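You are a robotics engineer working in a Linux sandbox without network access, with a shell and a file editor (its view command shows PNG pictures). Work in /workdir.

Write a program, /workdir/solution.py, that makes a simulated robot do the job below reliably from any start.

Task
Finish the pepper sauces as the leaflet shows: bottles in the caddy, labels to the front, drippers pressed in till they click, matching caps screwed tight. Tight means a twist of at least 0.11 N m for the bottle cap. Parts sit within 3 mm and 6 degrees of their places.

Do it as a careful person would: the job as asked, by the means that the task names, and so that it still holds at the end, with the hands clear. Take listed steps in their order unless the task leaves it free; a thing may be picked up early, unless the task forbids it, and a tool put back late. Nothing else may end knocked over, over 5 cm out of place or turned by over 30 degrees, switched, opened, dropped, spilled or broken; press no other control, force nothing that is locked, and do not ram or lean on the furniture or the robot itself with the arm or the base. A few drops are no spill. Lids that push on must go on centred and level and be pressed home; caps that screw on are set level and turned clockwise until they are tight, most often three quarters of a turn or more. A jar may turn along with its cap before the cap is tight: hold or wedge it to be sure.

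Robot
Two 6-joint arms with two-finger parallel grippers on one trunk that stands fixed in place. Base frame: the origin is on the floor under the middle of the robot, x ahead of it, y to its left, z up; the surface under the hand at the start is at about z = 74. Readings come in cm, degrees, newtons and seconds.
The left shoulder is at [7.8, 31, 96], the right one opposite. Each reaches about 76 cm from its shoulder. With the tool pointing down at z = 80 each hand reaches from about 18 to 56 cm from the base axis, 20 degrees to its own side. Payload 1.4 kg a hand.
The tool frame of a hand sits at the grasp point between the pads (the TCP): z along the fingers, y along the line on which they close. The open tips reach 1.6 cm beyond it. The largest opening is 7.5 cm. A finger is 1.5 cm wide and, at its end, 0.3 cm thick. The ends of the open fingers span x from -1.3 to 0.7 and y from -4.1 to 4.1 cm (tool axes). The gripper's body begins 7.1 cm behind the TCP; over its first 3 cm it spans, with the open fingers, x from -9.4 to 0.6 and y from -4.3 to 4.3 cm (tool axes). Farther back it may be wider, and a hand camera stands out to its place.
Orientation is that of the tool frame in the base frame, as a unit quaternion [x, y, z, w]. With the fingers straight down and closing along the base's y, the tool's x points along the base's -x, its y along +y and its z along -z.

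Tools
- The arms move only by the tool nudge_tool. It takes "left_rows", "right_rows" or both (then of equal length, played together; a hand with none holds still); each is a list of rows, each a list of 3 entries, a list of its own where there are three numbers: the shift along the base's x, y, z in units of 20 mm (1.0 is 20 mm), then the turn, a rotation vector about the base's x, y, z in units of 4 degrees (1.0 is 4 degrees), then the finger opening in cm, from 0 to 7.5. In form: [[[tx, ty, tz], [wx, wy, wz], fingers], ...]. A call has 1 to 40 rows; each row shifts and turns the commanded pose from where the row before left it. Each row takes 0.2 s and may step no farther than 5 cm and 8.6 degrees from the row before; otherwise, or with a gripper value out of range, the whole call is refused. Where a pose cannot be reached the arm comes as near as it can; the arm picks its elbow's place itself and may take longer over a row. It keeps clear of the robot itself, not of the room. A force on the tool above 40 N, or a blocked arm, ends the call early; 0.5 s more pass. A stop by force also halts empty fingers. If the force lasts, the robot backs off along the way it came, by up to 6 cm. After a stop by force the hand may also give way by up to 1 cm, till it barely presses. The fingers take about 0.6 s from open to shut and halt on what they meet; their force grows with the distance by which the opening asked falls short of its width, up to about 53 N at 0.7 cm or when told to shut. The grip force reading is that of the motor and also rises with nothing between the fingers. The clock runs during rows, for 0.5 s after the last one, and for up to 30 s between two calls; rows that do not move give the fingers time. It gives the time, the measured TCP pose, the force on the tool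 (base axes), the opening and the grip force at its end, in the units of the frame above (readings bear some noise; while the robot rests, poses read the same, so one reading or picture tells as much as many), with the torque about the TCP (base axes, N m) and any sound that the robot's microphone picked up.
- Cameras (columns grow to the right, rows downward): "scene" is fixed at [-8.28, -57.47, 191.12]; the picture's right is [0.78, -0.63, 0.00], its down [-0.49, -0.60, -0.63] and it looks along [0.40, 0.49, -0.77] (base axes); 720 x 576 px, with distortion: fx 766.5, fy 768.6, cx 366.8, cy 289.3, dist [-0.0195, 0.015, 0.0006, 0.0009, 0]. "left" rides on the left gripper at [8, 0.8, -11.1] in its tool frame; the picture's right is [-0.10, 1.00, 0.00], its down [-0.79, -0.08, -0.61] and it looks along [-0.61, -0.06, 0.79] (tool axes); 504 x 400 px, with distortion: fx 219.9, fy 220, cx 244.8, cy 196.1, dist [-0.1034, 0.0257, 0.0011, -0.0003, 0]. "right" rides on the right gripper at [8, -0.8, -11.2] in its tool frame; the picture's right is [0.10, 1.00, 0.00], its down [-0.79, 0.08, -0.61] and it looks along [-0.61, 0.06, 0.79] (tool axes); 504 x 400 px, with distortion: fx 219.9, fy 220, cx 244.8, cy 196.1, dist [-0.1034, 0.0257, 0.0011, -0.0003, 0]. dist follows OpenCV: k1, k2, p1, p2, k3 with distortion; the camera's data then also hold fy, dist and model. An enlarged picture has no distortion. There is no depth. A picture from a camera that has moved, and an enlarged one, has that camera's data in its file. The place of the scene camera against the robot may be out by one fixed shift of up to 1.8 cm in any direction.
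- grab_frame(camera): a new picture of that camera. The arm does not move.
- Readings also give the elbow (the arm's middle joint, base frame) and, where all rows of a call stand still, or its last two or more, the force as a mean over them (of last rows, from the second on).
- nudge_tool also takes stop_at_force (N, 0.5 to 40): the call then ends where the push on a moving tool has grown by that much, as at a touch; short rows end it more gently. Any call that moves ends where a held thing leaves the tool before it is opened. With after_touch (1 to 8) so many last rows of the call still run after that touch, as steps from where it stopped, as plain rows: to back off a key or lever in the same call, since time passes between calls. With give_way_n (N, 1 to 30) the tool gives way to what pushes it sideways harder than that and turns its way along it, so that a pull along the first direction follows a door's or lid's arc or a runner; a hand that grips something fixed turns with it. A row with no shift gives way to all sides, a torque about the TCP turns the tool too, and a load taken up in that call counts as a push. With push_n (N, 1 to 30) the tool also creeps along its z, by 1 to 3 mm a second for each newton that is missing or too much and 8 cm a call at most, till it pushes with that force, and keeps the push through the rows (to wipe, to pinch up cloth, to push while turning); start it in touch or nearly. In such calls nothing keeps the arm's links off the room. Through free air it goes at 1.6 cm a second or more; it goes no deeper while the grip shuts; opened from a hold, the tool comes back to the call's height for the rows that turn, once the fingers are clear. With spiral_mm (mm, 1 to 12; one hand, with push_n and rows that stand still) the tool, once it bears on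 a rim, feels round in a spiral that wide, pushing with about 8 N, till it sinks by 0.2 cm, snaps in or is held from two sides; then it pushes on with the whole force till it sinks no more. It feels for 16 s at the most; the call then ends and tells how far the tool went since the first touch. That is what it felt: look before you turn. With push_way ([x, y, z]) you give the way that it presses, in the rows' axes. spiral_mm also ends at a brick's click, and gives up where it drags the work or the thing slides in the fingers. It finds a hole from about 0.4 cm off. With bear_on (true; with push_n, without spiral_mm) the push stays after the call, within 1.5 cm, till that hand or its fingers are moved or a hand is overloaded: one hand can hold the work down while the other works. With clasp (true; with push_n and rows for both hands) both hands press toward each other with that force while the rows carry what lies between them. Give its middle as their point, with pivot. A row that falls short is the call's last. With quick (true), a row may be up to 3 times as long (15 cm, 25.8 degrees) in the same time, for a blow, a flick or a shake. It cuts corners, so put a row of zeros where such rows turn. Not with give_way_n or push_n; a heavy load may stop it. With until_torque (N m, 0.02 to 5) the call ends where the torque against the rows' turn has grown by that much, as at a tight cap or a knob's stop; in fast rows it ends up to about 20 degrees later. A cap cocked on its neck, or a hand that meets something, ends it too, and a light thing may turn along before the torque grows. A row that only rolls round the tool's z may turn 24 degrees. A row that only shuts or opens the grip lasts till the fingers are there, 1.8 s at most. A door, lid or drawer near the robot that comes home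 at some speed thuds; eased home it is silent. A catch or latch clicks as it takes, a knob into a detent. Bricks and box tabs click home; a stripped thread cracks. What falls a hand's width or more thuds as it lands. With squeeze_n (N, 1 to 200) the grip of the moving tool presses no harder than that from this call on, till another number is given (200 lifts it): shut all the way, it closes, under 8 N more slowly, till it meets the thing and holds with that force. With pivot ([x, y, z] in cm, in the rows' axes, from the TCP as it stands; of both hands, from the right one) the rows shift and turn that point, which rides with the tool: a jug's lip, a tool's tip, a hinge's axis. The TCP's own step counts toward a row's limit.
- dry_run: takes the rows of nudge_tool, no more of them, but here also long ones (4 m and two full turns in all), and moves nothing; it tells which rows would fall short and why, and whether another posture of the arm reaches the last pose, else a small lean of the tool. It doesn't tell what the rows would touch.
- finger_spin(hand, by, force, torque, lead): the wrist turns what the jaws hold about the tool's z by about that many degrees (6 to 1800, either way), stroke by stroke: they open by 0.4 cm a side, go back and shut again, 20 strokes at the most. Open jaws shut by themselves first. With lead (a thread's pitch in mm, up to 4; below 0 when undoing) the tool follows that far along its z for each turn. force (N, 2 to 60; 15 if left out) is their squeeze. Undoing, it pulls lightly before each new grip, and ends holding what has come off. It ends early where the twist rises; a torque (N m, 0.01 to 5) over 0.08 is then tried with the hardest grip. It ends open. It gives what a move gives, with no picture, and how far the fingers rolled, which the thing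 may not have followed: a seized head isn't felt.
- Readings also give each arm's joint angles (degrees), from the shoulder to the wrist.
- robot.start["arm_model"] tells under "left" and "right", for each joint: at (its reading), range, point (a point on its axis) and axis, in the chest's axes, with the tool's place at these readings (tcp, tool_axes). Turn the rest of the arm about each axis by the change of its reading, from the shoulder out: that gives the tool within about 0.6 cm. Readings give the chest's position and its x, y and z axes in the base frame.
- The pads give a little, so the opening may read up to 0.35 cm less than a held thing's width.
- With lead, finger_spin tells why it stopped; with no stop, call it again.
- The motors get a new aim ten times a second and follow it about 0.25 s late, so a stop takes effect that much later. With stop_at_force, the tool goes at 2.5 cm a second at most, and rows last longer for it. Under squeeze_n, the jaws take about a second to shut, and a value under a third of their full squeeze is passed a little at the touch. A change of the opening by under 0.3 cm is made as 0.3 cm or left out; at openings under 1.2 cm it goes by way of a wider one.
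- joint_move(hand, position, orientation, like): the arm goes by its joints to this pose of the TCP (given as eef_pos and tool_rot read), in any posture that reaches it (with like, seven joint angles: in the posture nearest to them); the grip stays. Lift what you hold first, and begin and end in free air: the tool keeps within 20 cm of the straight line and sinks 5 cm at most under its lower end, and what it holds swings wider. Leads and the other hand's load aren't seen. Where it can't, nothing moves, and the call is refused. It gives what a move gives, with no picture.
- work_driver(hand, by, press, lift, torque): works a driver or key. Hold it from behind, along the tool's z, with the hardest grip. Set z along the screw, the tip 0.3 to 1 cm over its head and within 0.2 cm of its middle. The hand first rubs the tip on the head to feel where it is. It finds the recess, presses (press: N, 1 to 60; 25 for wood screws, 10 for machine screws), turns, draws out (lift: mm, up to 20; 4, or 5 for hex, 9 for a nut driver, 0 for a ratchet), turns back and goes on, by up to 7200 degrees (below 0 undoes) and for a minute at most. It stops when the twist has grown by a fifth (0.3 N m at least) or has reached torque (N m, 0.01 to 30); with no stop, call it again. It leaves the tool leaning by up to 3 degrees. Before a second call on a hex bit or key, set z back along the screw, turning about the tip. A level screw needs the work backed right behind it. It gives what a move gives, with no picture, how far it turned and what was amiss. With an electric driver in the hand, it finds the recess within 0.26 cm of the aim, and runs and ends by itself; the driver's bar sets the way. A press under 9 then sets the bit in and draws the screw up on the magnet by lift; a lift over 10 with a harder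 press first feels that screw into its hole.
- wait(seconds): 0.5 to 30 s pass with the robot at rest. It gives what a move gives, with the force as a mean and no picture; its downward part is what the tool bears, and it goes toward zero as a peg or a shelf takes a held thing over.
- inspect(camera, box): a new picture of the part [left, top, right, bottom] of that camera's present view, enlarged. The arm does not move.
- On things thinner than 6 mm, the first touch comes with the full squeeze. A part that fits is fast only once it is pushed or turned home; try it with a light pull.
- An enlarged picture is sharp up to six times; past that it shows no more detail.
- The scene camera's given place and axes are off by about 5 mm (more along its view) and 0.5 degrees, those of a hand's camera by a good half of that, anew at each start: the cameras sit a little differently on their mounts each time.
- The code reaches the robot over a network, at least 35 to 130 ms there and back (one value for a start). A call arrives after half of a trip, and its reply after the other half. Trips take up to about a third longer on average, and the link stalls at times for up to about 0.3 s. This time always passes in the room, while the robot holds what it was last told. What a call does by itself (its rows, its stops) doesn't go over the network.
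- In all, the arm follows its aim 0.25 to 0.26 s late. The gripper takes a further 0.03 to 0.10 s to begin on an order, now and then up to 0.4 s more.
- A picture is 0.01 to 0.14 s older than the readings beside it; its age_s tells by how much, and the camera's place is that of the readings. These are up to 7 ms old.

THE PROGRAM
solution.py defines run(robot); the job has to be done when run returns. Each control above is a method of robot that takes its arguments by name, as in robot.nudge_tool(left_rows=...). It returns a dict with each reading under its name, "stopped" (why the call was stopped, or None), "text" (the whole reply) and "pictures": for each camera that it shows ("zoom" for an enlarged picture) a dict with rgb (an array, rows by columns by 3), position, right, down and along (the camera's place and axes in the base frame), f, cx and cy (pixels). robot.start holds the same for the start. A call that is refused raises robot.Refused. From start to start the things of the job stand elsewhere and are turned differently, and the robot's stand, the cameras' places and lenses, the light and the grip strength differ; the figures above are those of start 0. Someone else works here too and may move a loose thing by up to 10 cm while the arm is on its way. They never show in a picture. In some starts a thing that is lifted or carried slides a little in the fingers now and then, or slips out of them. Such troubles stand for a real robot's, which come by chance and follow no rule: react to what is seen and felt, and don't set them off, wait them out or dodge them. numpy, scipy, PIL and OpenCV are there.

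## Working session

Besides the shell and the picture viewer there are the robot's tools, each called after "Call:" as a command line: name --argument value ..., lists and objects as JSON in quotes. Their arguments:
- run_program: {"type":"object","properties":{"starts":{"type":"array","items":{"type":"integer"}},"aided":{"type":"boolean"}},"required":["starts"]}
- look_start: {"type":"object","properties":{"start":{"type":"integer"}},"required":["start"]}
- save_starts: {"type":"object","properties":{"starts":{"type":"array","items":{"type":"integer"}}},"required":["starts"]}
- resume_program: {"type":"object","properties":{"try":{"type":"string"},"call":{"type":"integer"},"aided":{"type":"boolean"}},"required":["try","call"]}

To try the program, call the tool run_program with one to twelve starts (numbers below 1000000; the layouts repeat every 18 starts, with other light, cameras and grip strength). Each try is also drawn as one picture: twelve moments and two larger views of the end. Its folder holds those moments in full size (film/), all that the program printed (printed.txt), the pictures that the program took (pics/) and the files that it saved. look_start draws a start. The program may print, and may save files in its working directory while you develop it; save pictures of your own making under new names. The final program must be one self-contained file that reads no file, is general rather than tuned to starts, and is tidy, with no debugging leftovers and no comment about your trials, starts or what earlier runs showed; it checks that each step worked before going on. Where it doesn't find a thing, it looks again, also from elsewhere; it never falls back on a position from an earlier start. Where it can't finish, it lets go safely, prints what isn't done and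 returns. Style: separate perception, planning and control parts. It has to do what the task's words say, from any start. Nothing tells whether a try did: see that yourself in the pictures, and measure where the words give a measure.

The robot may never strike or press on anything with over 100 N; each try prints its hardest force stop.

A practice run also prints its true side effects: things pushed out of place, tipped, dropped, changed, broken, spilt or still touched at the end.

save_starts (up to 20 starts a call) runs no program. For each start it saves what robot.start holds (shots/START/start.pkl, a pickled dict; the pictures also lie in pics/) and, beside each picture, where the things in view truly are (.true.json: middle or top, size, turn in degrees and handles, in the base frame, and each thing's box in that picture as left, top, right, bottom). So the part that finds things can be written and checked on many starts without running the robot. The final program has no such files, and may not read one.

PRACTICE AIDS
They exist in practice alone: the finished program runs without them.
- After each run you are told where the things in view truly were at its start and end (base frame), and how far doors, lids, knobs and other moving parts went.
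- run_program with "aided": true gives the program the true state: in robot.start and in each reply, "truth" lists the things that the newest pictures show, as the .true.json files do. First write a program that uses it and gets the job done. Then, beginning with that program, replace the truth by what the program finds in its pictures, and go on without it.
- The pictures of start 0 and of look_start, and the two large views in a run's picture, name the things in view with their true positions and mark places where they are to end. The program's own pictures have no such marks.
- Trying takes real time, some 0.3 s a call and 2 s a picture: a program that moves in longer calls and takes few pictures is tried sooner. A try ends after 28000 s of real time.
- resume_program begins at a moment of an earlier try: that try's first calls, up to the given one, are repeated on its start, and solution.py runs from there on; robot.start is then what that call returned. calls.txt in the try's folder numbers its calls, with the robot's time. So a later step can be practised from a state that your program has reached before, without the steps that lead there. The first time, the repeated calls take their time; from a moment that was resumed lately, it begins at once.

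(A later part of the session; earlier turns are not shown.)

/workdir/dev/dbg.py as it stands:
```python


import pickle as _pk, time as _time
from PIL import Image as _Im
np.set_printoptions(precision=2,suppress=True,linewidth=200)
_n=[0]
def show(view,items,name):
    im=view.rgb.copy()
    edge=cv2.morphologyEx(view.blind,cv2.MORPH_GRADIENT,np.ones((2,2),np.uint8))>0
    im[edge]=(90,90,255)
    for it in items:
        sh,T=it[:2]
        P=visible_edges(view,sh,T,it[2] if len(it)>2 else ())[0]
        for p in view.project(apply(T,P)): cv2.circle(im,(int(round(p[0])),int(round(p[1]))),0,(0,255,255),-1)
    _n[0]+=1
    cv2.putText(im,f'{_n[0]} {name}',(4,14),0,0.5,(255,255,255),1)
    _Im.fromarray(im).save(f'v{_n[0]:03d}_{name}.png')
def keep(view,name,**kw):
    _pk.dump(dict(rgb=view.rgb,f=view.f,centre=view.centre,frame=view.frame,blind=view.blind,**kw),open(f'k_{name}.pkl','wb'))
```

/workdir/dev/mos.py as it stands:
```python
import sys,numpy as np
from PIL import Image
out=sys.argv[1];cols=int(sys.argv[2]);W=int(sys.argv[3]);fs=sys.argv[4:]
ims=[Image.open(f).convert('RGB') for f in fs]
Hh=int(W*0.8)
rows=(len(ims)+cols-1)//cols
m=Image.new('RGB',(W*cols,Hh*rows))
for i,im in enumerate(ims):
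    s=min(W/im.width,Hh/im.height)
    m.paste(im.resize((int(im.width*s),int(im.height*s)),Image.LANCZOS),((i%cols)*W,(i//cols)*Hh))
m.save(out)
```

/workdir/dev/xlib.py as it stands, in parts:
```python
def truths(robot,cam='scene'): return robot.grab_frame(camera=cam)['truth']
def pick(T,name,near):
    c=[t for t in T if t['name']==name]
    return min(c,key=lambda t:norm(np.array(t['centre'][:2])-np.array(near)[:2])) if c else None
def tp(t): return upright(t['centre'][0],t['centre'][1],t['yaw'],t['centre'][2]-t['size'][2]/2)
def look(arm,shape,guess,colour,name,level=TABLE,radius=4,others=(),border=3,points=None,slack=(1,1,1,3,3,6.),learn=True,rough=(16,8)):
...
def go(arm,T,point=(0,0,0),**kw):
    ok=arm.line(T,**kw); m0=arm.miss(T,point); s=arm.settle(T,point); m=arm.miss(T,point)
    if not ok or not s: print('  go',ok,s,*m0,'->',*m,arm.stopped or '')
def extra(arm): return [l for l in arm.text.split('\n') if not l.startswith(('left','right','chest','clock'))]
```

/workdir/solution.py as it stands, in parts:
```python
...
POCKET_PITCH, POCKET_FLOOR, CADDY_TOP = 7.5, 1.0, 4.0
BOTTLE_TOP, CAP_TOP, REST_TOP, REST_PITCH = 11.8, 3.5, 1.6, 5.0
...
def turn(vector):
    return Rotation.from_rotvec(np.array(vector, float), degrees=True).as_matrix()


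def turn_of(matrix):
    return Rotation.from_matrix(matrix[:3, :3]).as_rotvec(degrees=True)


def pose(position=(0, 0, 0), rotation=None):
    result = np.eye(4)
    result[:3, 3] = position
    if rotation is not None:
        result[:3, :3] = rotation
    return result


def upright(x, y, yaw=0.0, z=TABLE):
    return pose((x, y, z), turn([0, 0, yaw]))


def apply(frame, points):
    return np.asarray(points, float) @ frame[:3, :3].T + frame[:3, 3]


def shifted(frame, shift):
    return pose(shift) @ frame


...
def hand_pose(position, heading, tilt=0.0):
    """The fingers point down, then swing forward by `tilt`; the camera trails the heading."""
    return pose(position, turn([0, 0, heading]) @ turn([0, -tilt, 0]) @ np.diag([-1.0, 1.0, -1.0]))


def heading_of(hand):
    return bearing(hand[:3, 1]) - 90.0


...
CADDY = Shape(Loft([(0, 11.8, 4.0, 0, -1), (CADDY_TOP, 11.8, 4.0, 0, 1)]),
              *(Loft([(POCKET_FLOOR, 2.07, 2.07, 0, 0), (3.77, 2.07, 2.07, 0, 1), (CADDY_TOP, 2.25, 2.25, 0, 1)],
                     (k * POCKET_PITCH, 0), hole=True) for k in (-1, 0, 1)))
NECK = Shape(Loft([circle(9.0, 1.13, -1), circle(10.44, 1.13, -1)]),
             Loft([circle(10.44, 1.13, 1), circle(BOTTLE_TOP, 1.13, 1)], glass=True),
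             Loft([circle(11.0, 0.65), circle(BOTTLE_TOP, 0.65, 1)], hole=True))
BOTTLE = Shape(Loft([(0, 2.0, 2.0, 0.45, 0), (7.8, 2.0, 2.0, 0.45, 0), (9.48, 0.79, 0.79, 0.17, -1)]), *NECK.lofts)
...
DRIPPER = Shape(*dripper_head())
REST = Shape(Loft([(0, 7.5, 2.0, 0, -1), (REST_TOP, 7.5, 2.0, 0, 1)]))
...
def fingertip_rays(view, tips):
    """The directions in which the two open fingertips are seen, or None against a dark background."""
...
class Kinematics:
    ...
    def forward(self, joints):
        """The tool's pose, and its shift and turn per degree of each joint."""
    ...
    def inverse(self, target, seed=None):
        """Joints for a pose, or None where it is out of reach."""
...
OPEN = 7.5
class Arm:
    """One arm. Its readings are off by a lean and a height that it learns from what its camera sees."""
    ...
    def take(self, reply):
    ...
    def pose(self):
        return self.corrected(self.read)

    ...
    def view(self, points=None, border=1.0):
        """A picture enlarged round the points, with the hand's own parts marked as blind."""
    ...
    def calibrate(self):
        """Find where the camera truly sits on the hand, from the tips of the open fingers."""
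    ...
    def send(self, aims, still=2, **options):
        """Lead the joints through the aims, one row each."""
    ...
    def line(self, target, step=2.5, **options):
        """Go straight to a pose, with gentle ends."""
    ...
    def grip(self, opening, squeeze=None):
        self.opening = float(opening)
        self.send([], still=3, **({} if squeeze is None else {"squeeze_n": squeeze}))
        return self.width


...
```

Call:
run_program --starts '[16]' --aided true

```text
start 16: the program ran to its end; ended at 172 s after 166 calls; force stops 0; side effects: ps yellow bottle is still touched; picture: runs/007_start16/film.png
truly, at the start (base frame, cm): sauce caddy middle [32.9, -1.3, 76.0], turned -83.0 degrees; pepper sauce bottle middle [44.8, 16.2, 79.9], turned 134.0 degrees; pepper sauce bottle middle [43.4, 32.8, 79.9], turned -161.0 degrees; pepper sauce bottle middle [23.2, 14.4, 79.9], turned -98.0 degrees; dripper middle [26.9, -20.2, 76.0], turned -75.0 degrees; bottle cap middle [50.7, -29.3, 75.7], turned -90.0 degrees; dripper middle [28.2, -25.0, 76.0], turned -75.0 degrees; bottle cap middle [50.1, -16.6, 75.7], turned -84.0 degrees; dripper middle [29.5, -29.8, 76.0], turned -75.0 degrees; bottle cap middle [38.0, -32.9, 75.7], turned -113.0 degrees; dripper rest middle [28.2, -25.0, 74.8], turned -75.0 degrees; measuring cup middle [25.0, -61.0, 93.6], turned -90.0 degrees; leaflet middle [66.6, -22.0, 87.3], turned 90.0 degrees; rice jar middle [36.5, -63.0, 99.2], turned -80.0 degrees
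truly, at the end (base frame, cm): sauce caddy middle [32.8, -1.4, 76.0], turned -82.0 degrees; pepper sauce bottle middle [44.8, 16.2, 79.9], turned 134.0 degrees; pepper sauce bottle middle [32.0, -1.4, 84.0], turned -172.0 degrees; pepper sauce bottle middle [23.2, 14.4, 79.9], turned -98.0 degrees; dripper middle [26.9, -20.2, 76.0], turned -75.0 degrees; bottle cap middle [50.7, -29.3, 75.7], turned -90.0 degrees; dripper middle [28.2, -25.0, 76.0], turned -75.0 degrees; bottle cap middle [50.1, -16.6, 75.7], turned -84.0 degrees; dripper middle [29.5, -29.8, 76.0], turned -75.0 degrees; bottle cap middle [38.0, -32.9, 75.7], turned -113.0 degrees; measuring cup middle [25.0, -61.0, 93.6], turned -90.0 degrees; dripper rest middle [28.2, -25.0, 74.8], turned -75.0 degrees; rice jar middle [36.5, -63.0, 99.2], turned -80.0 degrees; rice cooker heat dial middle [47.3, -70.0, 96.2], turned to 210.0 degrees (shut 210.0, open 0.0); leaflet middle [66.6, -22.0, 87.3], turned 90.0 degrees; leaflet middle [65.6, 26.9, 87.3], turned -90.0 degrees
truly, parts that move: rice cooker heat dial turns from 210 (shut) to 0 (open) degrees: 210 at the start, 210 to 210 on the way, 210 at the end
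 -82.5 tilt 0.0 err [-0.7   2.51  1.34 -0.34]
  go True False [ 0.44 -0.44  0.79] [-0.98 -0.44  0.1 ] -> [ 0.12 -0.09 -0.13] [-0.01  0.58 -0.01] 
23 held score 0.00 share 0.97 167 at [32.92 -1.72 78.84] yaw -172.4 tilt 0.5 err [-0.7   2.51  1.34 -0.34]
   held [ 0.19 -0.01  0.42] [-0.39  0.36 -1.34]
24 cad score 0.00 share 0.97 551 at [33.07 -2.37 74.01] yaw -82.4 tilt 0.0 err [-0.68  2.5   1.34 -0.35]
D (0, -0.5) vision mid [-0.05 -0.53 10.77] [0.47 0.18 0.11] truth mid [ 0.23 -0.54 11.  ] [ 0.  0. -0.] 1 [79.1, 91.0] force [-2.1  0.7 -2.1]
   sank 1.12 stopped in row 11 (left hand): the force on the tool changed by as much as was asked; the commanded pose now lies on the row's line, as far along as the tool got [-0.4  0.9 -1.1] [32.5, -0.8, 83.9] 1 [78.0, 89.9] [32.8, -1.4, 76.0] -82.0 ["stopped in row 11 (left hand): the force on the tool changed by as much as was asked; the commanded pose now lies on the row's line, as far along as the tool got"]
25 cad score 0.00 share 0.94 558 at [33.13 -2.36 74.03] yaw -82.4 tilt 0.1 err [-0.63  2.55  1.32 -0.38]
26 held score 0.00 share 0.90 182 at [34.   -2.58 78.49] yaw -172.1 tilt 3.2 err [-0.63  2.55  1.32 -0.38]
   held [-0.07  0.03  0.24] [-0.37  2.92 -0.79]
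27 cad score 0.00 share 0.95 561 at [32.9  -2.5  73.95] yaw -82.7 tilt 0.1 err [-0.6   2.53  1.32 -0.33]
D (-0.5, 0.3) vision mid [-0.45  0.24 10.72] [0.06 0.05 0.08] truth mid [ 0.04  0.3  11.  ] [ 0.  0. -0.] 1 [79.1, 91.0] force [-2.5  2.9 -2.6]
   sank 3.97 None [-0.52 -0.45 -0.42] [32.8, -1.5, 81.1] 1 [75.2, 87.1] [32.8, -1.4, 76.0] -82.0 []
28 cad score 0.00 share 0.96 548 at [32.9  -2.52 73.96] yaw -82.7 tilt 0.1 err [-0.54  2.54  1.28 -0.29]
29 held score 0.00 share 0.92 193 at [32.34 -2.56 78.58] yaw -172.8 tilt 0.2 err [-0.54  2.54  1.28 -0.29]
   held [-0.06  0.02  0.26] [-0.33  3.03 -0.79]
30 cad score 0.00 share 0.96 516 at [32.89 -2.48 73.95] yaw -82.7 tilt 0.1 err [-0.57  2.51  1.31 -0.25]
D (0.6, 0) vision mid [ 0.56 -0.03 10.63] [ 0.24  0.12 -0.02] truth mid [ 0.79 -0.11 10.8 ] [ 0.  0. -0.] 1 [78.9, 90.7] force [ 0.3  0.8 -2.7]
   sank 0.90 stopped in row 11 (left hand): the force on the tool changed by as much as was asked; the commanded pose now lies on the row's line, as far along as the tool got [-1.2  2.6 -1.5] [32.0, -1.4, 84.0] 1 [78.0, 89.9] [32.8, -1.4, 76.0] -82.0 ["stopped in row 11 (left hand): the force on the tool changed by as much as was asked; the commanded pose now lies on the row's line, as far along as the tool got"]
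```

```bash
cd /workdir; grep -v "^  go" runs/007_start16/printed.txt | cut -c1-230 | sed 's/stopped in row.*as far along as the tool got \[/STOP [/; s/\["stopped.*//' | grep -v " cad score"; python3 dev/mos.py /tmp/m.png 3 504 runs/007_start16/v00[3-9]*.png runs/007_start16/v02[67]*.png
```

```text
True [-0.47 -0.06  0.88]
True [-0.29 -0.22  0.28]
1 b score 0.75 share 0.91 193 at [44.43 33.22 73.93] yaw -159.5 tilt 0.2 err [-0.87  1.23 -0.19  0.6 ]
2 b score 0.83 share 0.87 198 at [44.29 33.16 74.04] yaw -160.1 tilt 0.7 err [-1.12  1.87 -0.01  0.58]
3 b score 0.00 share 0.80 236 at [44.15 32.95 74.05] yaw -159.9 tilt 0.7 err [-1.    1.33 -0.22  0.51]
3.99
4 b score 0.00 share 0.92 144 at [44.17 32.9  74.14] yaw -161.4 tilt 0.6 err [-1.    1.33 -0.22  0.51]
held [ 0.14 -0.05  0.4 ] [-0.82  0.05 -1.36]
5 held score 0.00 share 0.86 149 at [44.06 32.78 88.61] yaw -163.1 tilt 0.8 err [-1.    1.33 -0.22  0.51]
   held [ 0.22 -0.03  0.41] [-0.71  0.13 -1.51]
8 held score 0.00 share 0.95 164 at [32.98 -2.54 78.88] yaw -172.7 tilt 1.1 err [-0.8   2.02  1.06 -0.1 ]
   held [ 0.2  -0.03  0.38] [-0.62  0.46 -1.4 ]
D (0, 0) vision mid [-0.06  0.03 10.85] [0.27 0.19 0.11] truth mid [ 0.42  0.15 11.1 ] [ 0.  0. -0.] 1 [79.1, 91.0] force [-0.9  0.7 -1.9]
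   sank 3.98 None [ 0.29  0.47 -0.31] [32.7, -1.2, 81.1] 2 [75.1, 87.1] [32.9, -1.3, 76.0] -83.0 []
11 held score 0.00 share 0.93 161 at [32.96 -2.49 78.51] yaw -172.7 tilt 0.9 err [-0.69  2.33  1.29 -0.28]
   held [ 0.19 -0.01  0.4 ] [-0.56  0.27 -1.37]
D (0.2, 0) vision mid [ 0.19  0.03 10.5 ] [-0.07  0.53 -0.19] truth mid [ 0.38 -0.15 10.7 ] [0. 0. 1.] 1 [78.7, 90.6] force [-0.8  1.9 -2.3]
   sank 3.77 None [0.39 0.01 1.52] [32.7, -1.3, 81.0] 2 [75.0, 86.9] [32.9, -1.3, 76.0] -83.0 []
14 held score 0.00 share 0.95 163 at [33.07 -2.73 78.5 ] yaw -172.7 tilt 0.1 err [-0.68  2.45  1.34 -0.32]
   held [ 0.14 -0.02  0.36] [-0.63  0.44 -1.49]
D (0, 0.3) vision mid [-0.01  0.27 10.54] [-0.09  0.    0.09] truth mid [ 0.24  0.27 10.7 ] [0. 0. 1.] 1 [78.7, 90.6] force [ 1.2 -1.6 -2.9]
   sank 3.78 None [ 0.86  0.59 -0.13] [32.7, -1.4, 81.0] 1 [75.0, 87.0] [32.8, -1.4, 76.0] -83.0 []
17 held score 0.00 share 0.92 159 at [33.39 -2.3  78.53] yaw -172.4 tilt 0.4 err [-0.64  2.5   1.34 -0.33]
   held [ 0.18 -0.01  0.42] [-0.6   0.31 -1.32]
D (-0.3, 0) vision mid [-0.28 -0.04 10.55] [0.15 0.01 0.18] truth mid [-0.01 -0.1  10.7 ] [0. 0. 1.] 1 [78.8, 90.7] force [-2.   0.6 -1.8]
   sank 3.84 None [ 0.29 -0.16  1.5 ] [32.7, -1.3, 80.9] 1 [75.0, 86.9] [32.8, -1.4, 76.0] -83.0 []
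20 held score 0.00 share 0.97 167 at [32.51 -2.51 78.44] yaw -172.7 tilt 0.1 err [-0.67  2.51  1.34 -0.35]
   held [ 0.18 -0.01  0.4 ] [-0.47  0.44 -1.38]
D (0.4, 0) vision mid [ 0.39  0.   10.38] [ 0.24  0.08 -0.05] truth mid [ 0.71  0.   10.6 ] [ 0.  0. -0.] 1 [78.6, 90.5] force [-1.3  0.8 -2.4]
   sank 0.72 STOP [-0.5  0.2  0.5] [32.0, -1.3, 83.9] 1 [78.0, 89.9] [32.8
23 held score 0.00 share 0.97 167 at [32.92 -1.72 78.84] yaw -172.4 tilt 0.5 err [-0.7   2.51  1.34 -0.34]
   held [ 0.19 -0.01  0.42] [-0.39  0.36 -1.34]
D (0, -0.5) vision mid [-0.05 -0.53 10.77] [0.47 0.18 0.11] truth mid [ 0.23 -0.54 11.  ] [ 0.  0. -0.] 1 [79.1, 91.0] force [-2.1  0.7 -2.1]
   sank 1.12 STOP [-0.4  0.9 -1.1] [32.5, -0.8, 83.9] 1 [78.0, 89.9] [32.
26 held score 0.00 share 0.90 182 at [34.   -2.58 78.49] yaw -172.1 tilt 3.2 err [-0.63  2.55  1.32 -0.38]
   held [-0.07  0.03  0.24] [-0.37  2.92 -0.79]
D (-0.5, 0.3) vision mid [-0.45  0.24 10.72] [0.06 0.05 0.08] truth mid [ 0.04  0.3  11.  ] [ 0.  0. -0.] 1 [79.1, 91.0] force [-2.5  2.9 -2.6]
   sank 3.97 None [-0.52 -0.45 -0.42] [32.8, -1.5, 81.1] 1 [75.2, 87.1] [32.8, -1.4, 76.0] -82.0 []
29 held score 0.00 share 0.92 193 at [32.34 -2.56 78.58] yaw -172.8 tilt 0.2 err [-0.54  2.54  1.28 -0.29]
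   held [-0.06  0.02  0.26] [-0.33  3.03 -0.79]
D (0.6, 0) vision mid [ 0.56 -0.03 10.63] [ 0.24  0.12 -0.02] truth mid [ 0.79 -0.11 10.8 ] [ 0.  0. -0.] 1 [78.9, 90.7] force [ 0.3  0.8 -2.7]
   sank 0.90 STOP [-1.2  2.6 -1.5] [32.0, -1.4, 84.0] 1 [78.0, 89.9] [32.
```

View /tmp/m.png

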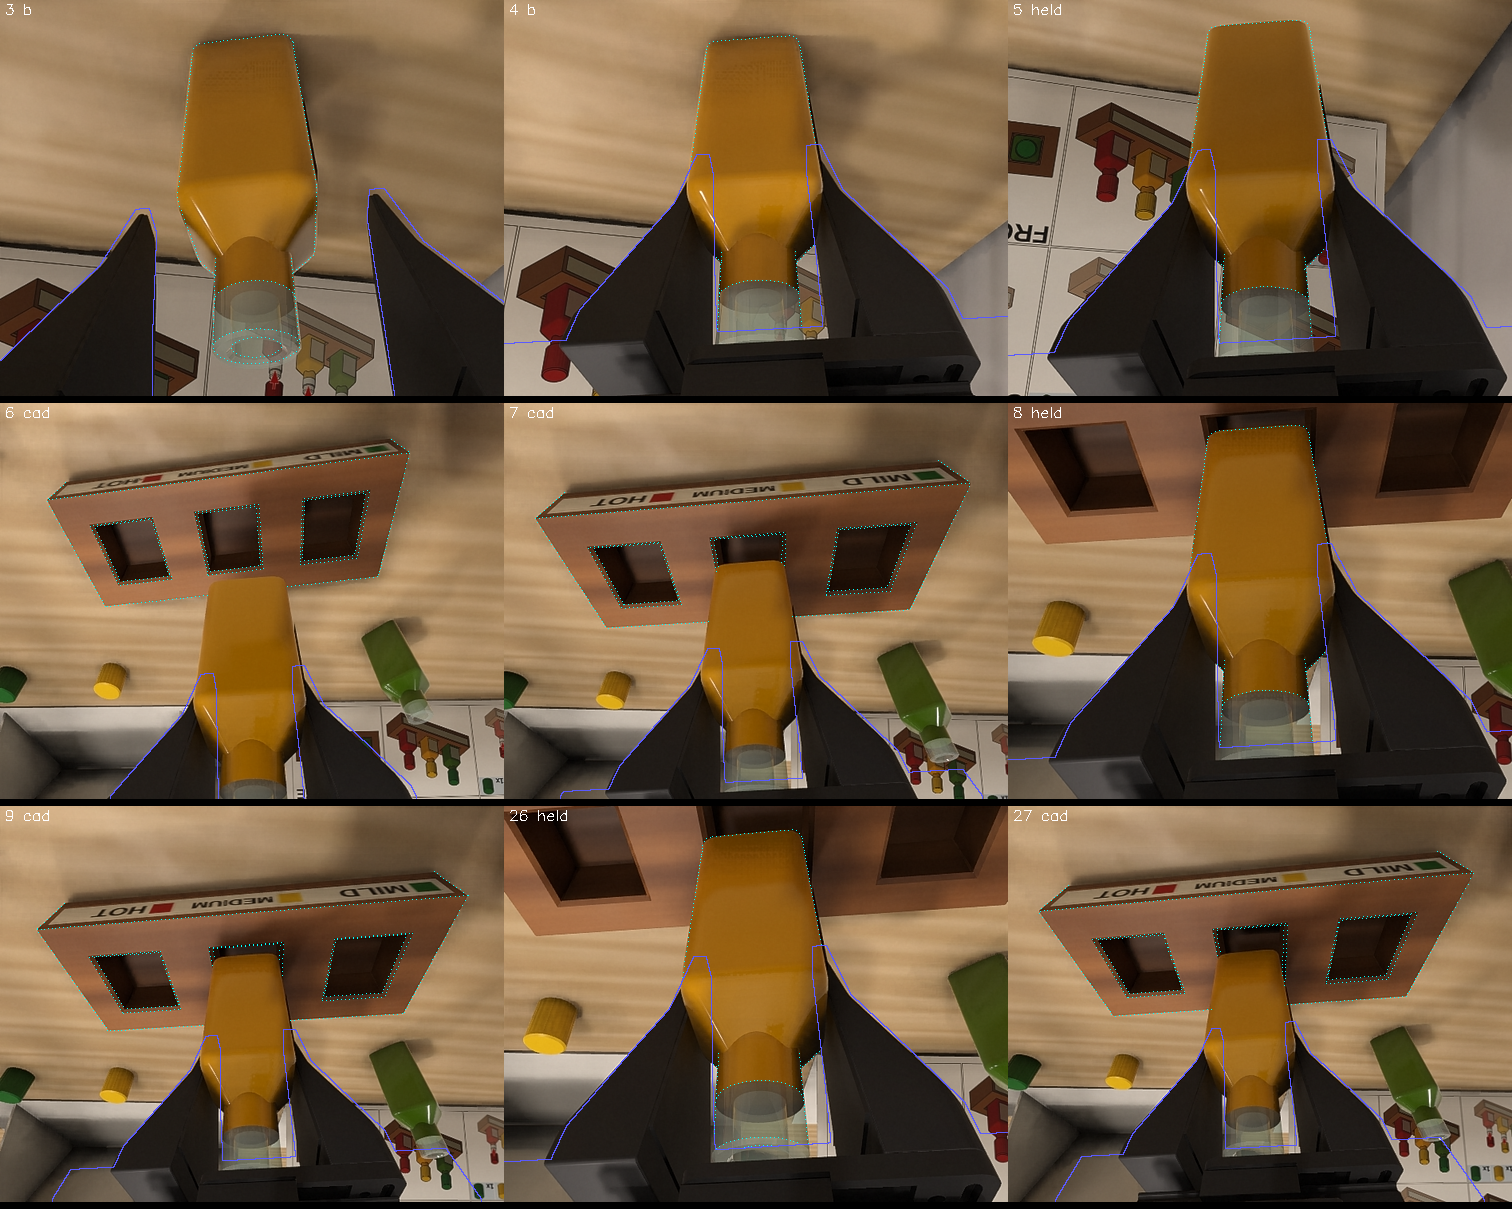

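```bash
cd /workdir/dev; cat > e6.py <<'E'
def part1(robot,L,R):
    cad=tp(pick(robot.start['truth'],'sauce caddy',(0,0)))
    go(R,hand_pose([28,-35,100],0,0))
    for a in (L,R): print(a.calibrate(),a.mount[:3,3]-a.given_mount[:3,3])
    b=upright(43.4,32.8,-161)
    go(L,hand_pose([41,32,93],19,15))
    b=look(L,BOTTLE,b,'yellow','b')
    g=hand_pose([0,0,6.8],180,15)
    go(L,shifted(b@g,[0,0,2]))
    b=look(L,BOTTLE,b,'yellow','b',radius=0,border=1)
    go(L,b@g)
    print(L.grip(0,30))
    b=look(L,BOTTLE,b,'yellow','b',radius=0,border=1,learn=False)
    held=inv(L.pose)@b
    go(L,shifted(b@g,[0,0,14]))
    K=pose(rotation=turn([0,0,-90]))
    tgt=lambda up,d=(-.2,0): cad@K@pose([*d,CADDY_TOP+up])@inv(held)
    a=L.pose; e=tgt(10)
    go(L,hand_pose((a[:3,3]+e[:3,3])/2,heading_of(e),15))
    go(L,e)
    oth=lambda:[(BOTTLE,L.pose@held)]
    cad=look(L,CADDY,cad,'brown','cad',others=oth())
    go(L,tgt(1.0),held[:3,3])
    cad=look(L,CADDY,cad,'brown','cad',others=oth(),radius=0,border=.5)
    go(L,tgt(.7),held[:3,3])
    L.line(tgt(-3.3),step=.4,stop_at_force=10)
    L.grip(6.0)
    go(L,shifted(L.pose,[0,0,10])); L.opening=OPEN
    go(L,hand_pose([28,35,100],0,0))
def run(robot):
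    L=Arm(robot,'left');R=Arm(robot,'right')
    part1(robot,L,R)
    robot.wait(seconds=1); print('MARK')
    R.calibrate()
    T=truths(robot); cad=tp(pick(T,'sauce caddy',(0,0)))
    rest=upright(28.2,-25,-75)
    ds=lambda:[(DRIPPER,rest@pose([k*5,0,REST_TOP])) for k in (-1,0,1)]
    go(R,hand_pose([29,-25,88],15,0))
    rest=look(R,REST,rest,'brown','rest',others=ds())
    d=ds()[1][1]
    g=hand_pose([0,0,1.8],90,0)
    R.opening=3.6
    go(R,shifted(d@g,[0,0,2.5]))
    rest=look(R,REST,rest,'brown','rest',others=ds(),radius=0,border=1); d=ds()[1][1]
    d=look(R,DRIPPER,d,'white','d',radius=0,border=1,learn=False,slack=(.3,.3,.3,.5,.5,1))
    go(R,shifted(d@g,[0,0,.9]))
    d=look(R,DRIPPER,d,'white','d',radius=0,border=1,learn=False,slack=(.3,.3,.3,.5,.5,1))
    go(R,d@g)
    d=look(R,DRIPPER,d,'white','d',radius=0,border=1,learn=False,slack=(.3,.3,.3,.5,.5,1))
    print('grip',R.grip(0,20),extra(R))
    held=inv(g)
    def inhand(held,shape,col):
        h=inv(R.pose)@look(R,shape,R.pose@held,col,'held',radius=0,border=1,slack=(.3,.15,.3,1,3,1),learn=False)
        print('   held',(g@h)[:3,3],turn_of(g@h)); return h
    held=inhand(held,DRIPPER,'white')
    R.line(shifted(R.pose,[0,0,3]),step=.5); print(R.force,R.width,extra(R))
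    held=inhand(held,DRIPPER,'white')
    print(pick(truths(robot,'right'),'dripper',d[:3,3]))
    go(R,shifted(R.pose,[0,0,14]))
    b=cad@pose([0,0,1],turn([0,0,-90]))
    seat=lambda up: pose(apply(b,[0,0,BOTTLE_TOP+up]),turn([0,0,40-90]))@inv(held)
    go(R,seat(6))
    oth=lambda:[(DRIPPER,R.pose@held),(CADDY,cad)]
    cad=look(R,CADDY,cad,'brown','cad',others=[(BOTTLE,b)],border=1); b=cad@pose([0,0,1],turn([0,0,-90]))
    b=look(R,BOTTLE,b,'yellow','b',others=oth(),radius=0,border=1,level=75,slack=(.3,.3,.3,2,2,2))
    for up in (3,1.6,1.2):
        go(R,seat(up),held[:3,3])
        b=look(R,NECK,b,'yellow','neck',others=oth(),radius=0,border=1,learn=False,slack=(.4,.4,.3,.5,.5,1),points=NECK.corners+[0,0,1],rough=(24,10))
    go(R,seat(1.2),held[:3,3])
    held=inhand(held,DRIPPER,'white')
    def rep():
        T=truths(robot,'right'); tb=pick(T,'pepper sauce bottle',b[:3,3]); td=pick(T,'dripper',b[:3,3]); print('   truth',tb,td)
        print('   vision',(R.pose@held)[:3,3]-apply(b,[0,0,BOTTLE_TOP]),R.force,extra(R))
    rep()
    pic=robot.inspect(camera='left',box=[100,0,400,240])
    R.line(seat(-.3),step=.2,stop_at_force=8); rep()
    v=R.view(apply(b,NECK.corners+[0,0,1])); show(v,[],'in')
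    for n in (8,15,22,30):
        R.send([],still=5,push_n=n); rep()
    v=R.view(apply(b,NECK.corners+[0,0,1])); show(v,[],'in')
    R.grip(3.6)
    go(R,shifted(R.pose,[0,0,2])); rep()
    v=R.view(apply(b,NECK.corners+[0,0,1])); show(v,[],'in')
    go(R,shifted(R.pose,[0,0,5]))
E
cat src/[a-d]_*.py dbg.py xlib.py e6.py > ../solution.py
```

```text
(no output)
```

Call:
run_program --starts '[16]' --aided true

```text
start 16: the program ran to its end; ended at 140 s after 124 calls; force stops 0; side effects: none; picture: runs/008_start16/film.png
truly, at the start (base frame, cm): sauce caddy middle [32.9, -1.3, 76.0], turned -83.0 degrees; pepper sauce bottle middle [44.8, 16.2, 79.9], turned 134.0 degrees; pepper sauce bottle middle [43.4, 32.8, 79.9], turned -161.0 degrees; pepper sauce bottle middle [23.2, 14.4, 79.9], turned -98.0 degrees; dripper middle [26.9, -20.2, 76.0], turned -75.0 degrees; bottle cap middle [50.7, -29.3, 75.7], turned -90.0 degrees; dripper middle [28.2, -25.0, 76.0], turned -75.0 degrees; bottle cap middle [50.1, -16.6, 75.7], turned -84.0 degrees; dripper middle [29.5, -29.8, 76.0], turned -75.0 degrees; bottle cap middle [38.0, -32.9, 75.7], turned -113.0 degrees; dripper rest middle [28.2, -25.0, 74.8], turned -75.0 degrees; measuring cup middle [25.0, -61.0, 93.6], turned -90.0 degrees; leaflet middle [66.6, -22.0, 87.3], turned 90.0 degrees; rice jar middle [36.5, -63.0, 99.2], turned -80.0 degrees
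truly, at the end (base frame, cm): sauce caddy middle [32.9, -1.3, 76.0], turned -83.0 degrees; pepper sauce bottle middle [44.8, 16.2, 79.9], turned 134.0 degrees; pepper sauce bottle middle [32.9, -1.3, 80.9], turned -173.0 degrees; pepper sauce bottle middle [23.2, 14.4, 79.9], turned -98.0 degrees; dripper middle [28.6, -19.8, 76.0], turned -81.0 degrees; bottle cap middle [50.7, -29.3, 75.7], turned -90.0 degrees; dripper middle [38.9, 15.0, 75.0], turned 152.0 degrees; bottle cap middle [50.1, -16.6, 75.7], turned -84.0 degrees; dripper middle [30.1, -29.7, 76.0], turned -81.0 degrees; bottle cap middle [38.0, -32.9, 75.7], turned -113.0 degrees; dripper rest middle [29.4, -24.7, 74.8], turned -81.0 degrees; leaflet middle [66.6, -22.0, 87.3], turned 90.0 degrees; leaflet middle [65.6, 26.9, 87.3], turned -90.0 degrees
80.9], 'size': [4.0, 4.0, 11.8], 'yaw': -173.0, 'tilt': 0, 'foot_top_z': [75.0, 86.8]} {'name': 'dripper', 'centre': [33.3, -0.6, 88.1], 'size': [2.0, 2.0, 2.5], 'yaw': -46.0, 'tilt': 1, 'foot_top_z': [86.8, 89.3]}
   vision [-0.05  0.23  1.2 ] [ 0.6 -0.6  3.6] []
   truth {'name': 'pepper sauce bottle', 'centre': [32.9, -1.2, 80.9], 'size': [4.0, 4.0, 11.8], 'yaw': -173.0, 'tilt': 0, 'foot_top_z': [75.0, 86.8]} {'name': 'dripper', 'centre': [33.3, -0.6, 88.2], 'size': [2.0, 2.0, 2.5], 'yaw': -46.0, 'tilt': 1, 'foot_top_z': [87.0, 89.5]}
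   vision [0.02 0.03 1.4 ] [-2.4 -3.3 -1. ] ["stopped in row 8 (right hand): the force on the tool changed by as much as was asked; the commanded pose now lies on the row's line, as far along as the tool got"]
   truth {'name': 'pepper sauce bottle', 'centre': [32.9, -1.2, 80.9], 'size': [4.0, 4.0, 11.8], 'yaw': -173.0, 'tilt': 0, 'foot_top_z': [75.0, 86.8]} {'name': 'dripper', 'centre': [33.5, -0.4, 88.1], 'size': [2.0, 2.0, 2.5], 'yaw': -46.0, 'tilt': 1, 'foot_top_z': [86.8, 89.3]}
   vision [0.18 0.36 1.15] [-0.23 -0.77  2.37] []
   truth {'name': 'pepper sauce bottle', 'centre': [32.9, -1.2, 80.9], 'size': [4.0, 4.0, 11.8], 'yaw': -173.0, 'tilt': 0, 'foot_top_z': [75.0, 86.8]} {'name': 'dripper', 'centre': [33.5, -0.4, 88.1], 'size': [2.0, 2.0, 2.5], 'yaw': -46.0, 'tilt': 1, 'foot_top_z': [86.8, 89.3]}
   vision [0.17 0.36 1.09] [ 2.76  2.42 11.49] []
   truth {'name': 'pepper sauce bottle', 'centre': [32.9, -1.2, 80.9], 'size': [4.0, 4.0, 11.8], 'yaw': -173.0, 'tilt': 0, 'foot_top_z': [75.0, 86.8]} {'name': 'dripper', 'centre': [33.4, -0.4, 88.1], 'size': [2.0, 2.0, 2.5], 'yaw': -46.0, 'tilt': 2, 'foot_top_z': [86.8, 89.3]}
   vision [0.18 0.41 1.01] [ 2.11  1.85 16.06] []
   truth {'name': 'pepper sauce bottle', 'centre': [32.8, -1.4, 80.9], 'size': [4.0, 4.0, 11.8], 'yaw': -173.0, 'tilt': 0, 'foot_top_z': [75.0, 86.8]} {'name': 'dripper', 'centre': [34.7, 1.0, 84.2], 'size': [2.0, 2.0, 2.5], 'yaw': -42.0, 'tilt': 68, 'foot_top_z': [82.6, 85.7]}
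   vision [ 1.13  1.55 -3.6 ] [ 1.16  1.   14.99] []
  go True False [0.29 0.3  1.72] [ 0.75 -0.7   0.03] -> [ 0.07 -0.13  0.21] [-1.06  1.21 -0.3 ] 
   truth {'name': 'pepper sauce bottle', 'centre': [32.9, -1.3, 80.9], 'size': [4.0, 4.0, 11.8], 'yaw': -173.0, 'tilt': 0, 'foot_top_z': [75.0, 86.8]} {'name': 'dripper', 'centre': [38.9, 15.0, 75.0], 'size': [2.0, 2.0, 2.5], 'yaw': 152.0, 'tilt': 90, 'foot_top_z': [73.7, 76.3]}
   vision [ 0.71  1.15 -2.46] [ 1.5  1.9 -0.4] []
```

```bash
cd /workdir; sed -n '/MARK/,$p' runs/008_start16/printed.txt | cut -c1-200 | head -32; grep -n wait runs/008_start16/calls.txt; python3 dev/mos.py /tmp/m.png 4 400 $(ls runs/008_start16/v0*.png | tail -n +6 | head -16)
```

```text
MARK
6 rest score 0.57 share 0.99 201 at [ 28.16 -24.17  73.96] yaw -78.5 tilt 1.1 err [-1.39  0.66 -0.02  0.59]
7 rest score 0.00 share 0.99 245 at [ 27.99 -24.47  73.97] yaw -78.6 tilt 0.4 err [-2.1   0.86 -0.02  0.66]
8 d score 0.00 share 0.92 269 at [ 28.03 -24.45  75.49] yaw -78.6 tilt 0.3 err [-2.1   0.86 -0.02  0.66]
9 d score 0.00 share 0.91 280 at [ 27.99 -24.52  75.57] yaw -78.5 tilt 0.2 err [-2.1   0.86 -0.02  0.66]
  go True False [ 0.02  0.01 -0.37] [-0.03 -0.44  0.44] -> [ 0.01 -0.01 -0.29] [-0.21 -1.05 -0.01] 
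10 d score 0.00 share 0.91 278 at [ 28.09 -24.53  75.38] yaw -78.4 tilt 0.2 err [-2.1   0.86 -0.02  0.66]
grip 1.86 []
11 held score 0.00 share 0.19 42 at [ 28.02 -24.74  75.83] yaw -78.2 tilt 1.1 err [-2.1   0.86 -0.02  0.66]
   held [ 0.12 -0.04 -0.06] [ 0.19 -0.06 -0.06]
[-0.15  0.02 -1.94] 1.86 []
12 held score 0.00 share 0.26 57 at [ 29.41 -24.36  77.79] yaw -78.2 tilt 2.1 err [-2.1   0.86 -0.02  0.66]
   held [ 0.02  0.02 -0.32] [ 0.49 -0.01 -0.11]
{'name': 'dripper', 'centre': [29.5, -24.6, 78.0], 'size': [2.0, 2.0, 2.5], 'yaw': -74.0, 'tilt': 3, 'foot_top_z': [76.7, 79.3]}
13 cad score 0.63 share 0.84 470 at [32.04 -0.39 74.15] yaw -86.7 tilt 0.3 err [-2.52  1.14  0.05  0.53]
14 b score 0.00 share 0.87 233 at [32.14 -0.27 74.8 ] yaw -177.2 tilt 0.3 err [-2.72  1.35  0.09  0.66]
15 neck score 0.00 share 0.19 46 at [32.46 -0.2  74.86] yaw -177.2 tilt 0.4 err [-2.72  1.35  0.09  0.66]
16 neck score 0.00 share 0.39 77 at [32.46  0.11 74.86] yaw -177.3 tilt 0.6 err [-2.72  1.35  0.09  0.66]
17 neck score 0.00 share 0.40 84 at [32.49  0.31 74.69] yaw -177.3 tilt 0.5 err [-2.72  1.35  0.09  0.66]
18 held score 0.00 share 0.80 204 at [32.48  0.39 87.69] yaw -50.2 tilt 0.6 err [-2.72  1.35  0.09  0.66]
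   held [-0.22  0.16 -0.55] [ 0.81  0.06 -0.12]
   truth {'name': 'pepper sauce bottle', 'centre': [32.9, -1.2, 80.9], 'size': [4.0, 4.0, 11.8], 'yaw': -173.0, 'tilt': 0, 'foot_top_z': [75.0, 86.8]} {'name': 'dripper', 'centre': [33.3, -0.6, 88.1],
   vision [-0.05  0.23  1.2 ] [ 0.6 -0.6  3.6] []
   truth {'name': 'pepper sauce bottle', 'centre': [32.9, -1.2, 80.9], 'size': [4.0, 4.0, 11.8], 'yaw': -173.0, 'tilt': 0, 'foot_top_z': [75.0, 86.8]} {'name': 'dripper', 'centre': [33.3, -0.6, 88.2],
   vision [0.02 0.03 1.4 ] [-2.4 -3.3 -1. ] ["stopped in row 8 (right hand): the force on the tool changed by as much as was asked; the commanded pose now lies on the row's line, as far along as the t
   truth {'name': 'pepper sauce bottle', 'centre': [32.9, -1.2, 80.9], 'size': [4.0, 4.0, 11.8], 'yaw': -173.0, 'tilt': 0, 'foot_top_z': [75.0, 86.8]} {'name': 'dripper', 'centre': [33.5, -0.4, 88.1],
   vision [0.18 0.36 1.15] [-0.23 -0.77  2.37] []
   truth {'name': 'pepper sauce bottle', 'centre': [32.9, -1.2, 80.9], 'size': [4.0, 4.0, 11.8], 'yaw': -173.0, 'tilt': 0, 'foot_top_z': [75.0, 86.8]} {'name': 'dripper', 'centre': [33.5, -0.4, 88.1],
   vision [0.17 0.36 1.09] [ 2.76  2.42 11.49] []
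   truth {'name': 'pepper sauce bottle', 'centre': [32.9, -1.2, 80.9], 'size': [4.0, 4.0, 11.8], 'yaw': -173.0, 'tilt': 0, 'foot_top_z': [75.0, 86.8]} {'name': 'dripper', 'centre': [33.4, -0.4, 88.1],
   vision [0.18 0.41 1.01] [ 2.11  1.85 16.06] []
   truth {'name': 'pepper sauce bottle', 'centre': [32.8, -1.4, 80.9], 'size': [4.0, 4.0, 11.8], 'yaw': -173.0, 'tilt': 0, 'foot_top_z': [75.0, 86.8]} {'name': 'dripper', 'centre': [34.7, 1.0, 84.2], 
51:51 72.0 s wait
```

View /tmp/m.png

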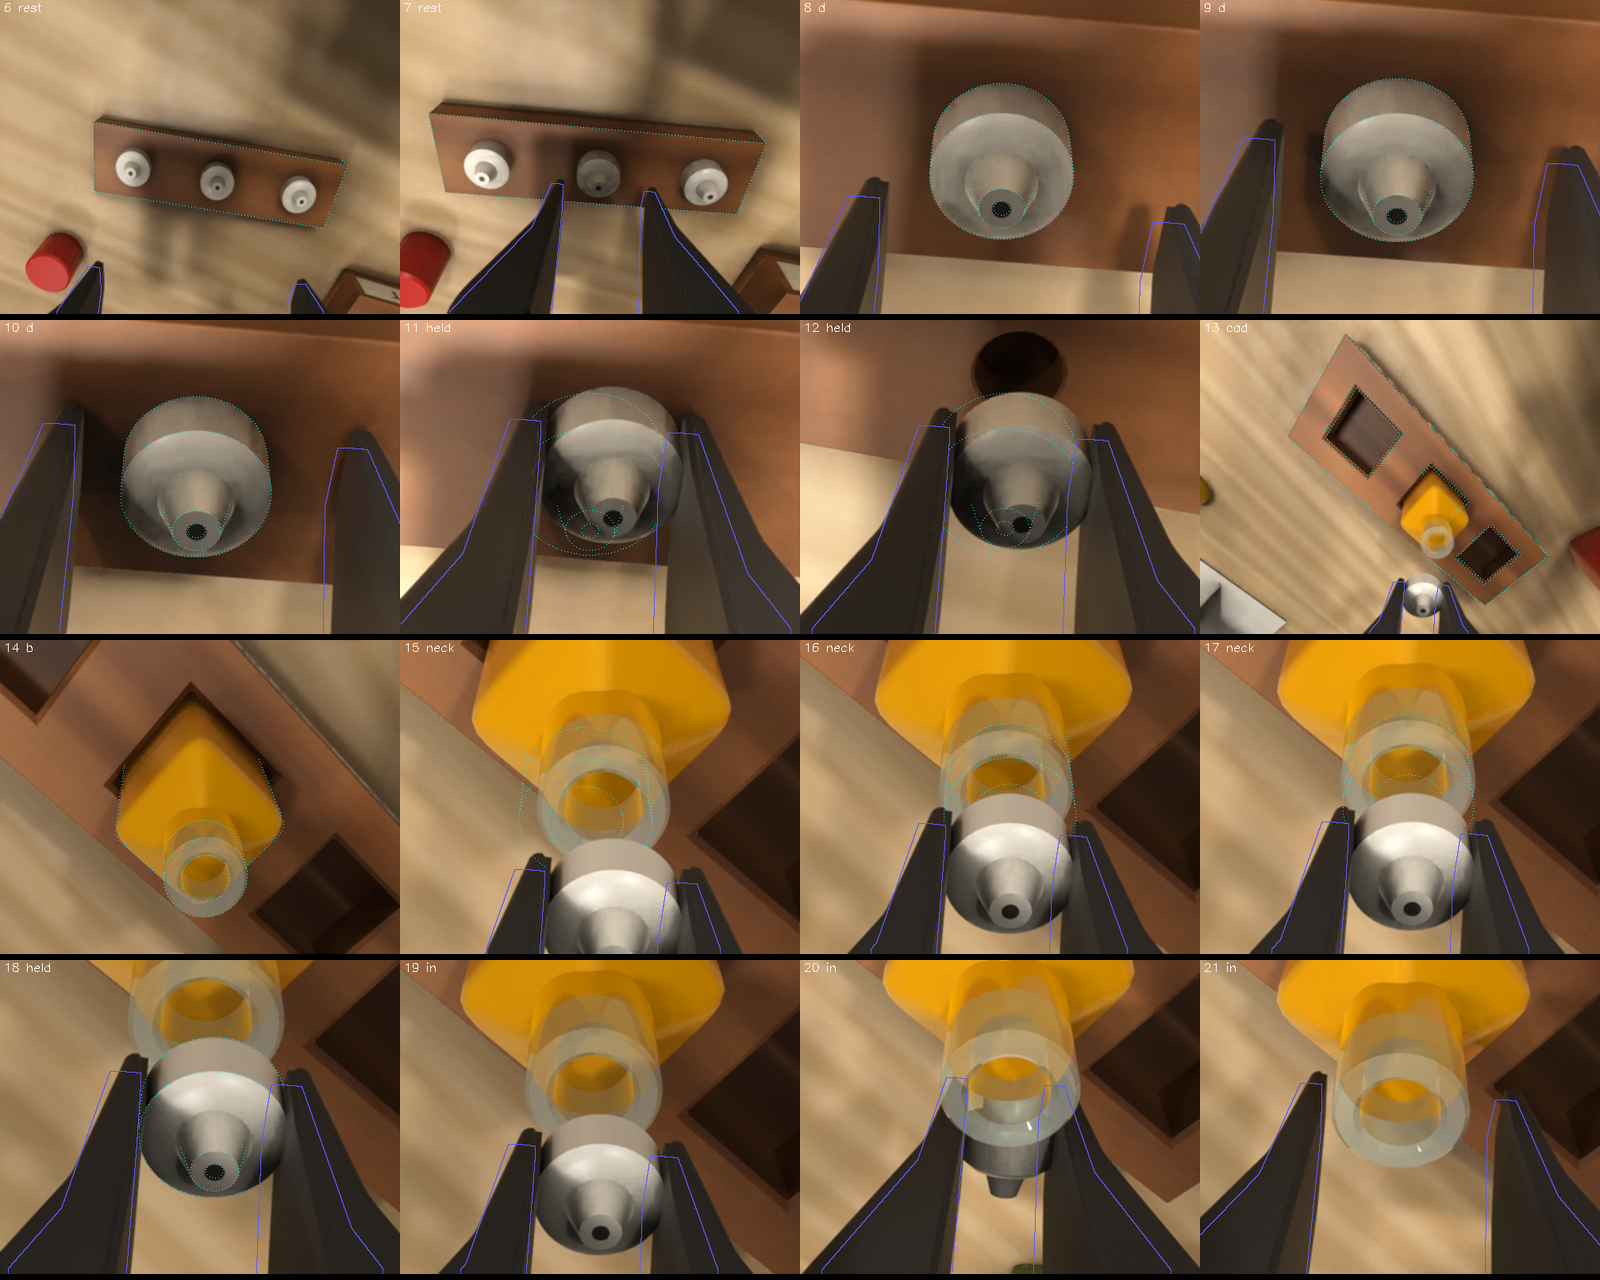

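```bash
cd /workdir/runs/008_start16; head -3 printed.txt; ls pics | grep png | head -14 | tr '\n' ' '; grep -n inspect calls.txt | head -9; python3 /workdir/dev/mos.py /tmp/m.png 3 504 $(ls pics/*zoom.png | sed -n '1p;2p;8p;9p;11p;12p')
```

```text
True [-0.47 -0.06  0.88]
True [-0.3  -0.22  0.29]
1 b score 0.74 share 0.90 191 at [44.41 33.23 73.93] yaw -159.7 tilt 0.2 err [-0.89  1.19 -0.21  0.62]
000_left.png 000_right.png 000_scene.png 004_zoom.png 005_zoom.png 009_zoom.png 017_zoom.png 022_zoom.png 039_zoom.png 047_zoom.png 063_zoom.png 064_scene.png 070_zoom.png 076_zoom.png 4:4 4.7 s inspect
5:5 4.8 s inspect
8:8 10.5 s inspect
15:15 18.1 s inspect
19:19 23.3 s inspect
33:33 42.6 s inspect
40:40 49.8 s inspect
52:52 72.1 s inspect
58:58 78.2 s inspect
```

View /tmp/m.png

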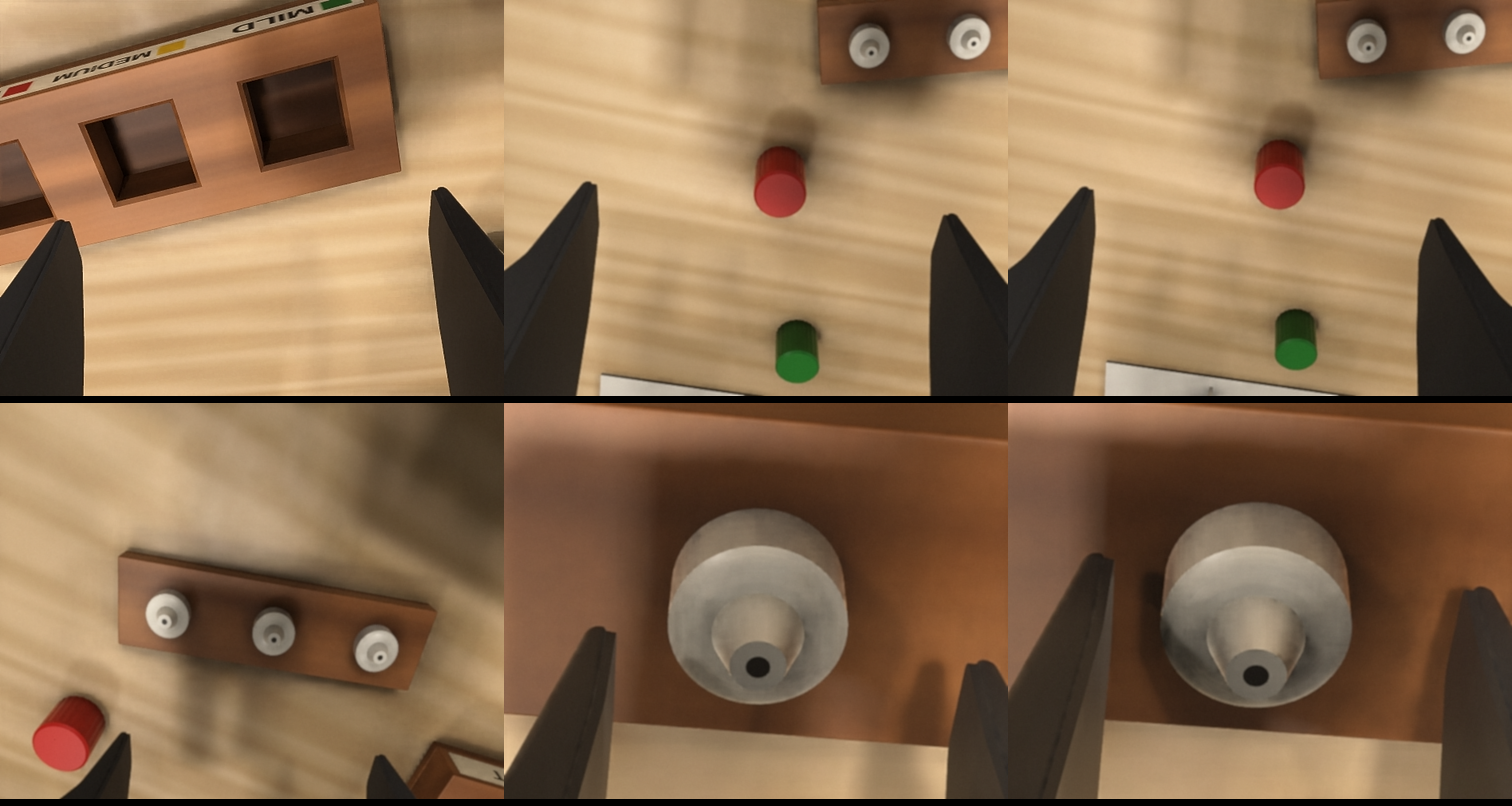

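```bash
cd /workdir/dev; cat > e7.py <<'E'
def run(robot):
    L=Arm(robot,'left');R=Arm(robot,'right')
    go(R,hand_pose([28,-35,100],0,0)); go(L,hand_pose([28,35,100],0,0))
    for a in (L,R):
        print(a.calibrate(),a.mount[:3,3]-a.given_mount[:3,3])
        for w in (7.5,6,4.5,3.6,2,1.2,3.6,7.5):
            a.grip(w)
            tips=apply(a.pose,[[0.52,s*(a.width/2+.11),1.6] for s in (-1,1)])
            v=a.view(tips,1.5); rays=fingertip_rays(v,tips); show(v,[],'f')
            if rays is None: print(w,None); continue
            e=a.mount[:3,3]; out=[]
            for r in rays:
                r=a.pose[:3,:3].T@r; out.append(e+r*(0.52-e[0])/r[0])
            print(w,a.width,*out,'sep-w %.2f'%(out[1][1]-out[0][1]-a.width))
    rng=np.random.default_rng(0); data=[]
    for a in (R,L):
        s=1 if a is L else -1
        go(a,hand_pose([36,28*s,97],0,15))
        cmd=a.kinematics.forward(a.joints)[0]; c0=cmd.copy()
        for i in range(60):
            sc=rng.choice([.1,.3,1])
            tgt=shifted(c0,rng.uniform(-1,1,3)*[6,8,4]); tgt[:3,:3]=turn(rng.uniform(-8,8,3))@c0[:3,:3]
            d=(tgt[:3,3]-cmd[:3,3])*sc; w=turn_of(tgt@inv(cmd))*sc
            n=6
            rows=[[(d/n/2).tolist(),(w/n/4).tolist(),7.5]]*n+[[[0,0,0],[0,0,0],7.5]]*3
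            cmd=pose(cmd[:3,3]+d,turn(w)@cmd[:3,:3])
            rep=robot.nudge_tool(**{a.side+'_rows':rows}); a.take(rep)
            qc=a.kinematics.inverse(cmd,a.joints); J=a.kinematics.forward(a.joints)[1]
            data.append(dict(side=a.side,q=a.joints,qc=qc,J=J,F=a.force,T=a.torque,f=rep[a.side+'_force']))
    _pk.dump(data,open('lead.pkl','wb'))
E
cat src/[a-d]_*.py dbg.py xlib.py e7.py > ../solution.py
```

```text
(no output)
```

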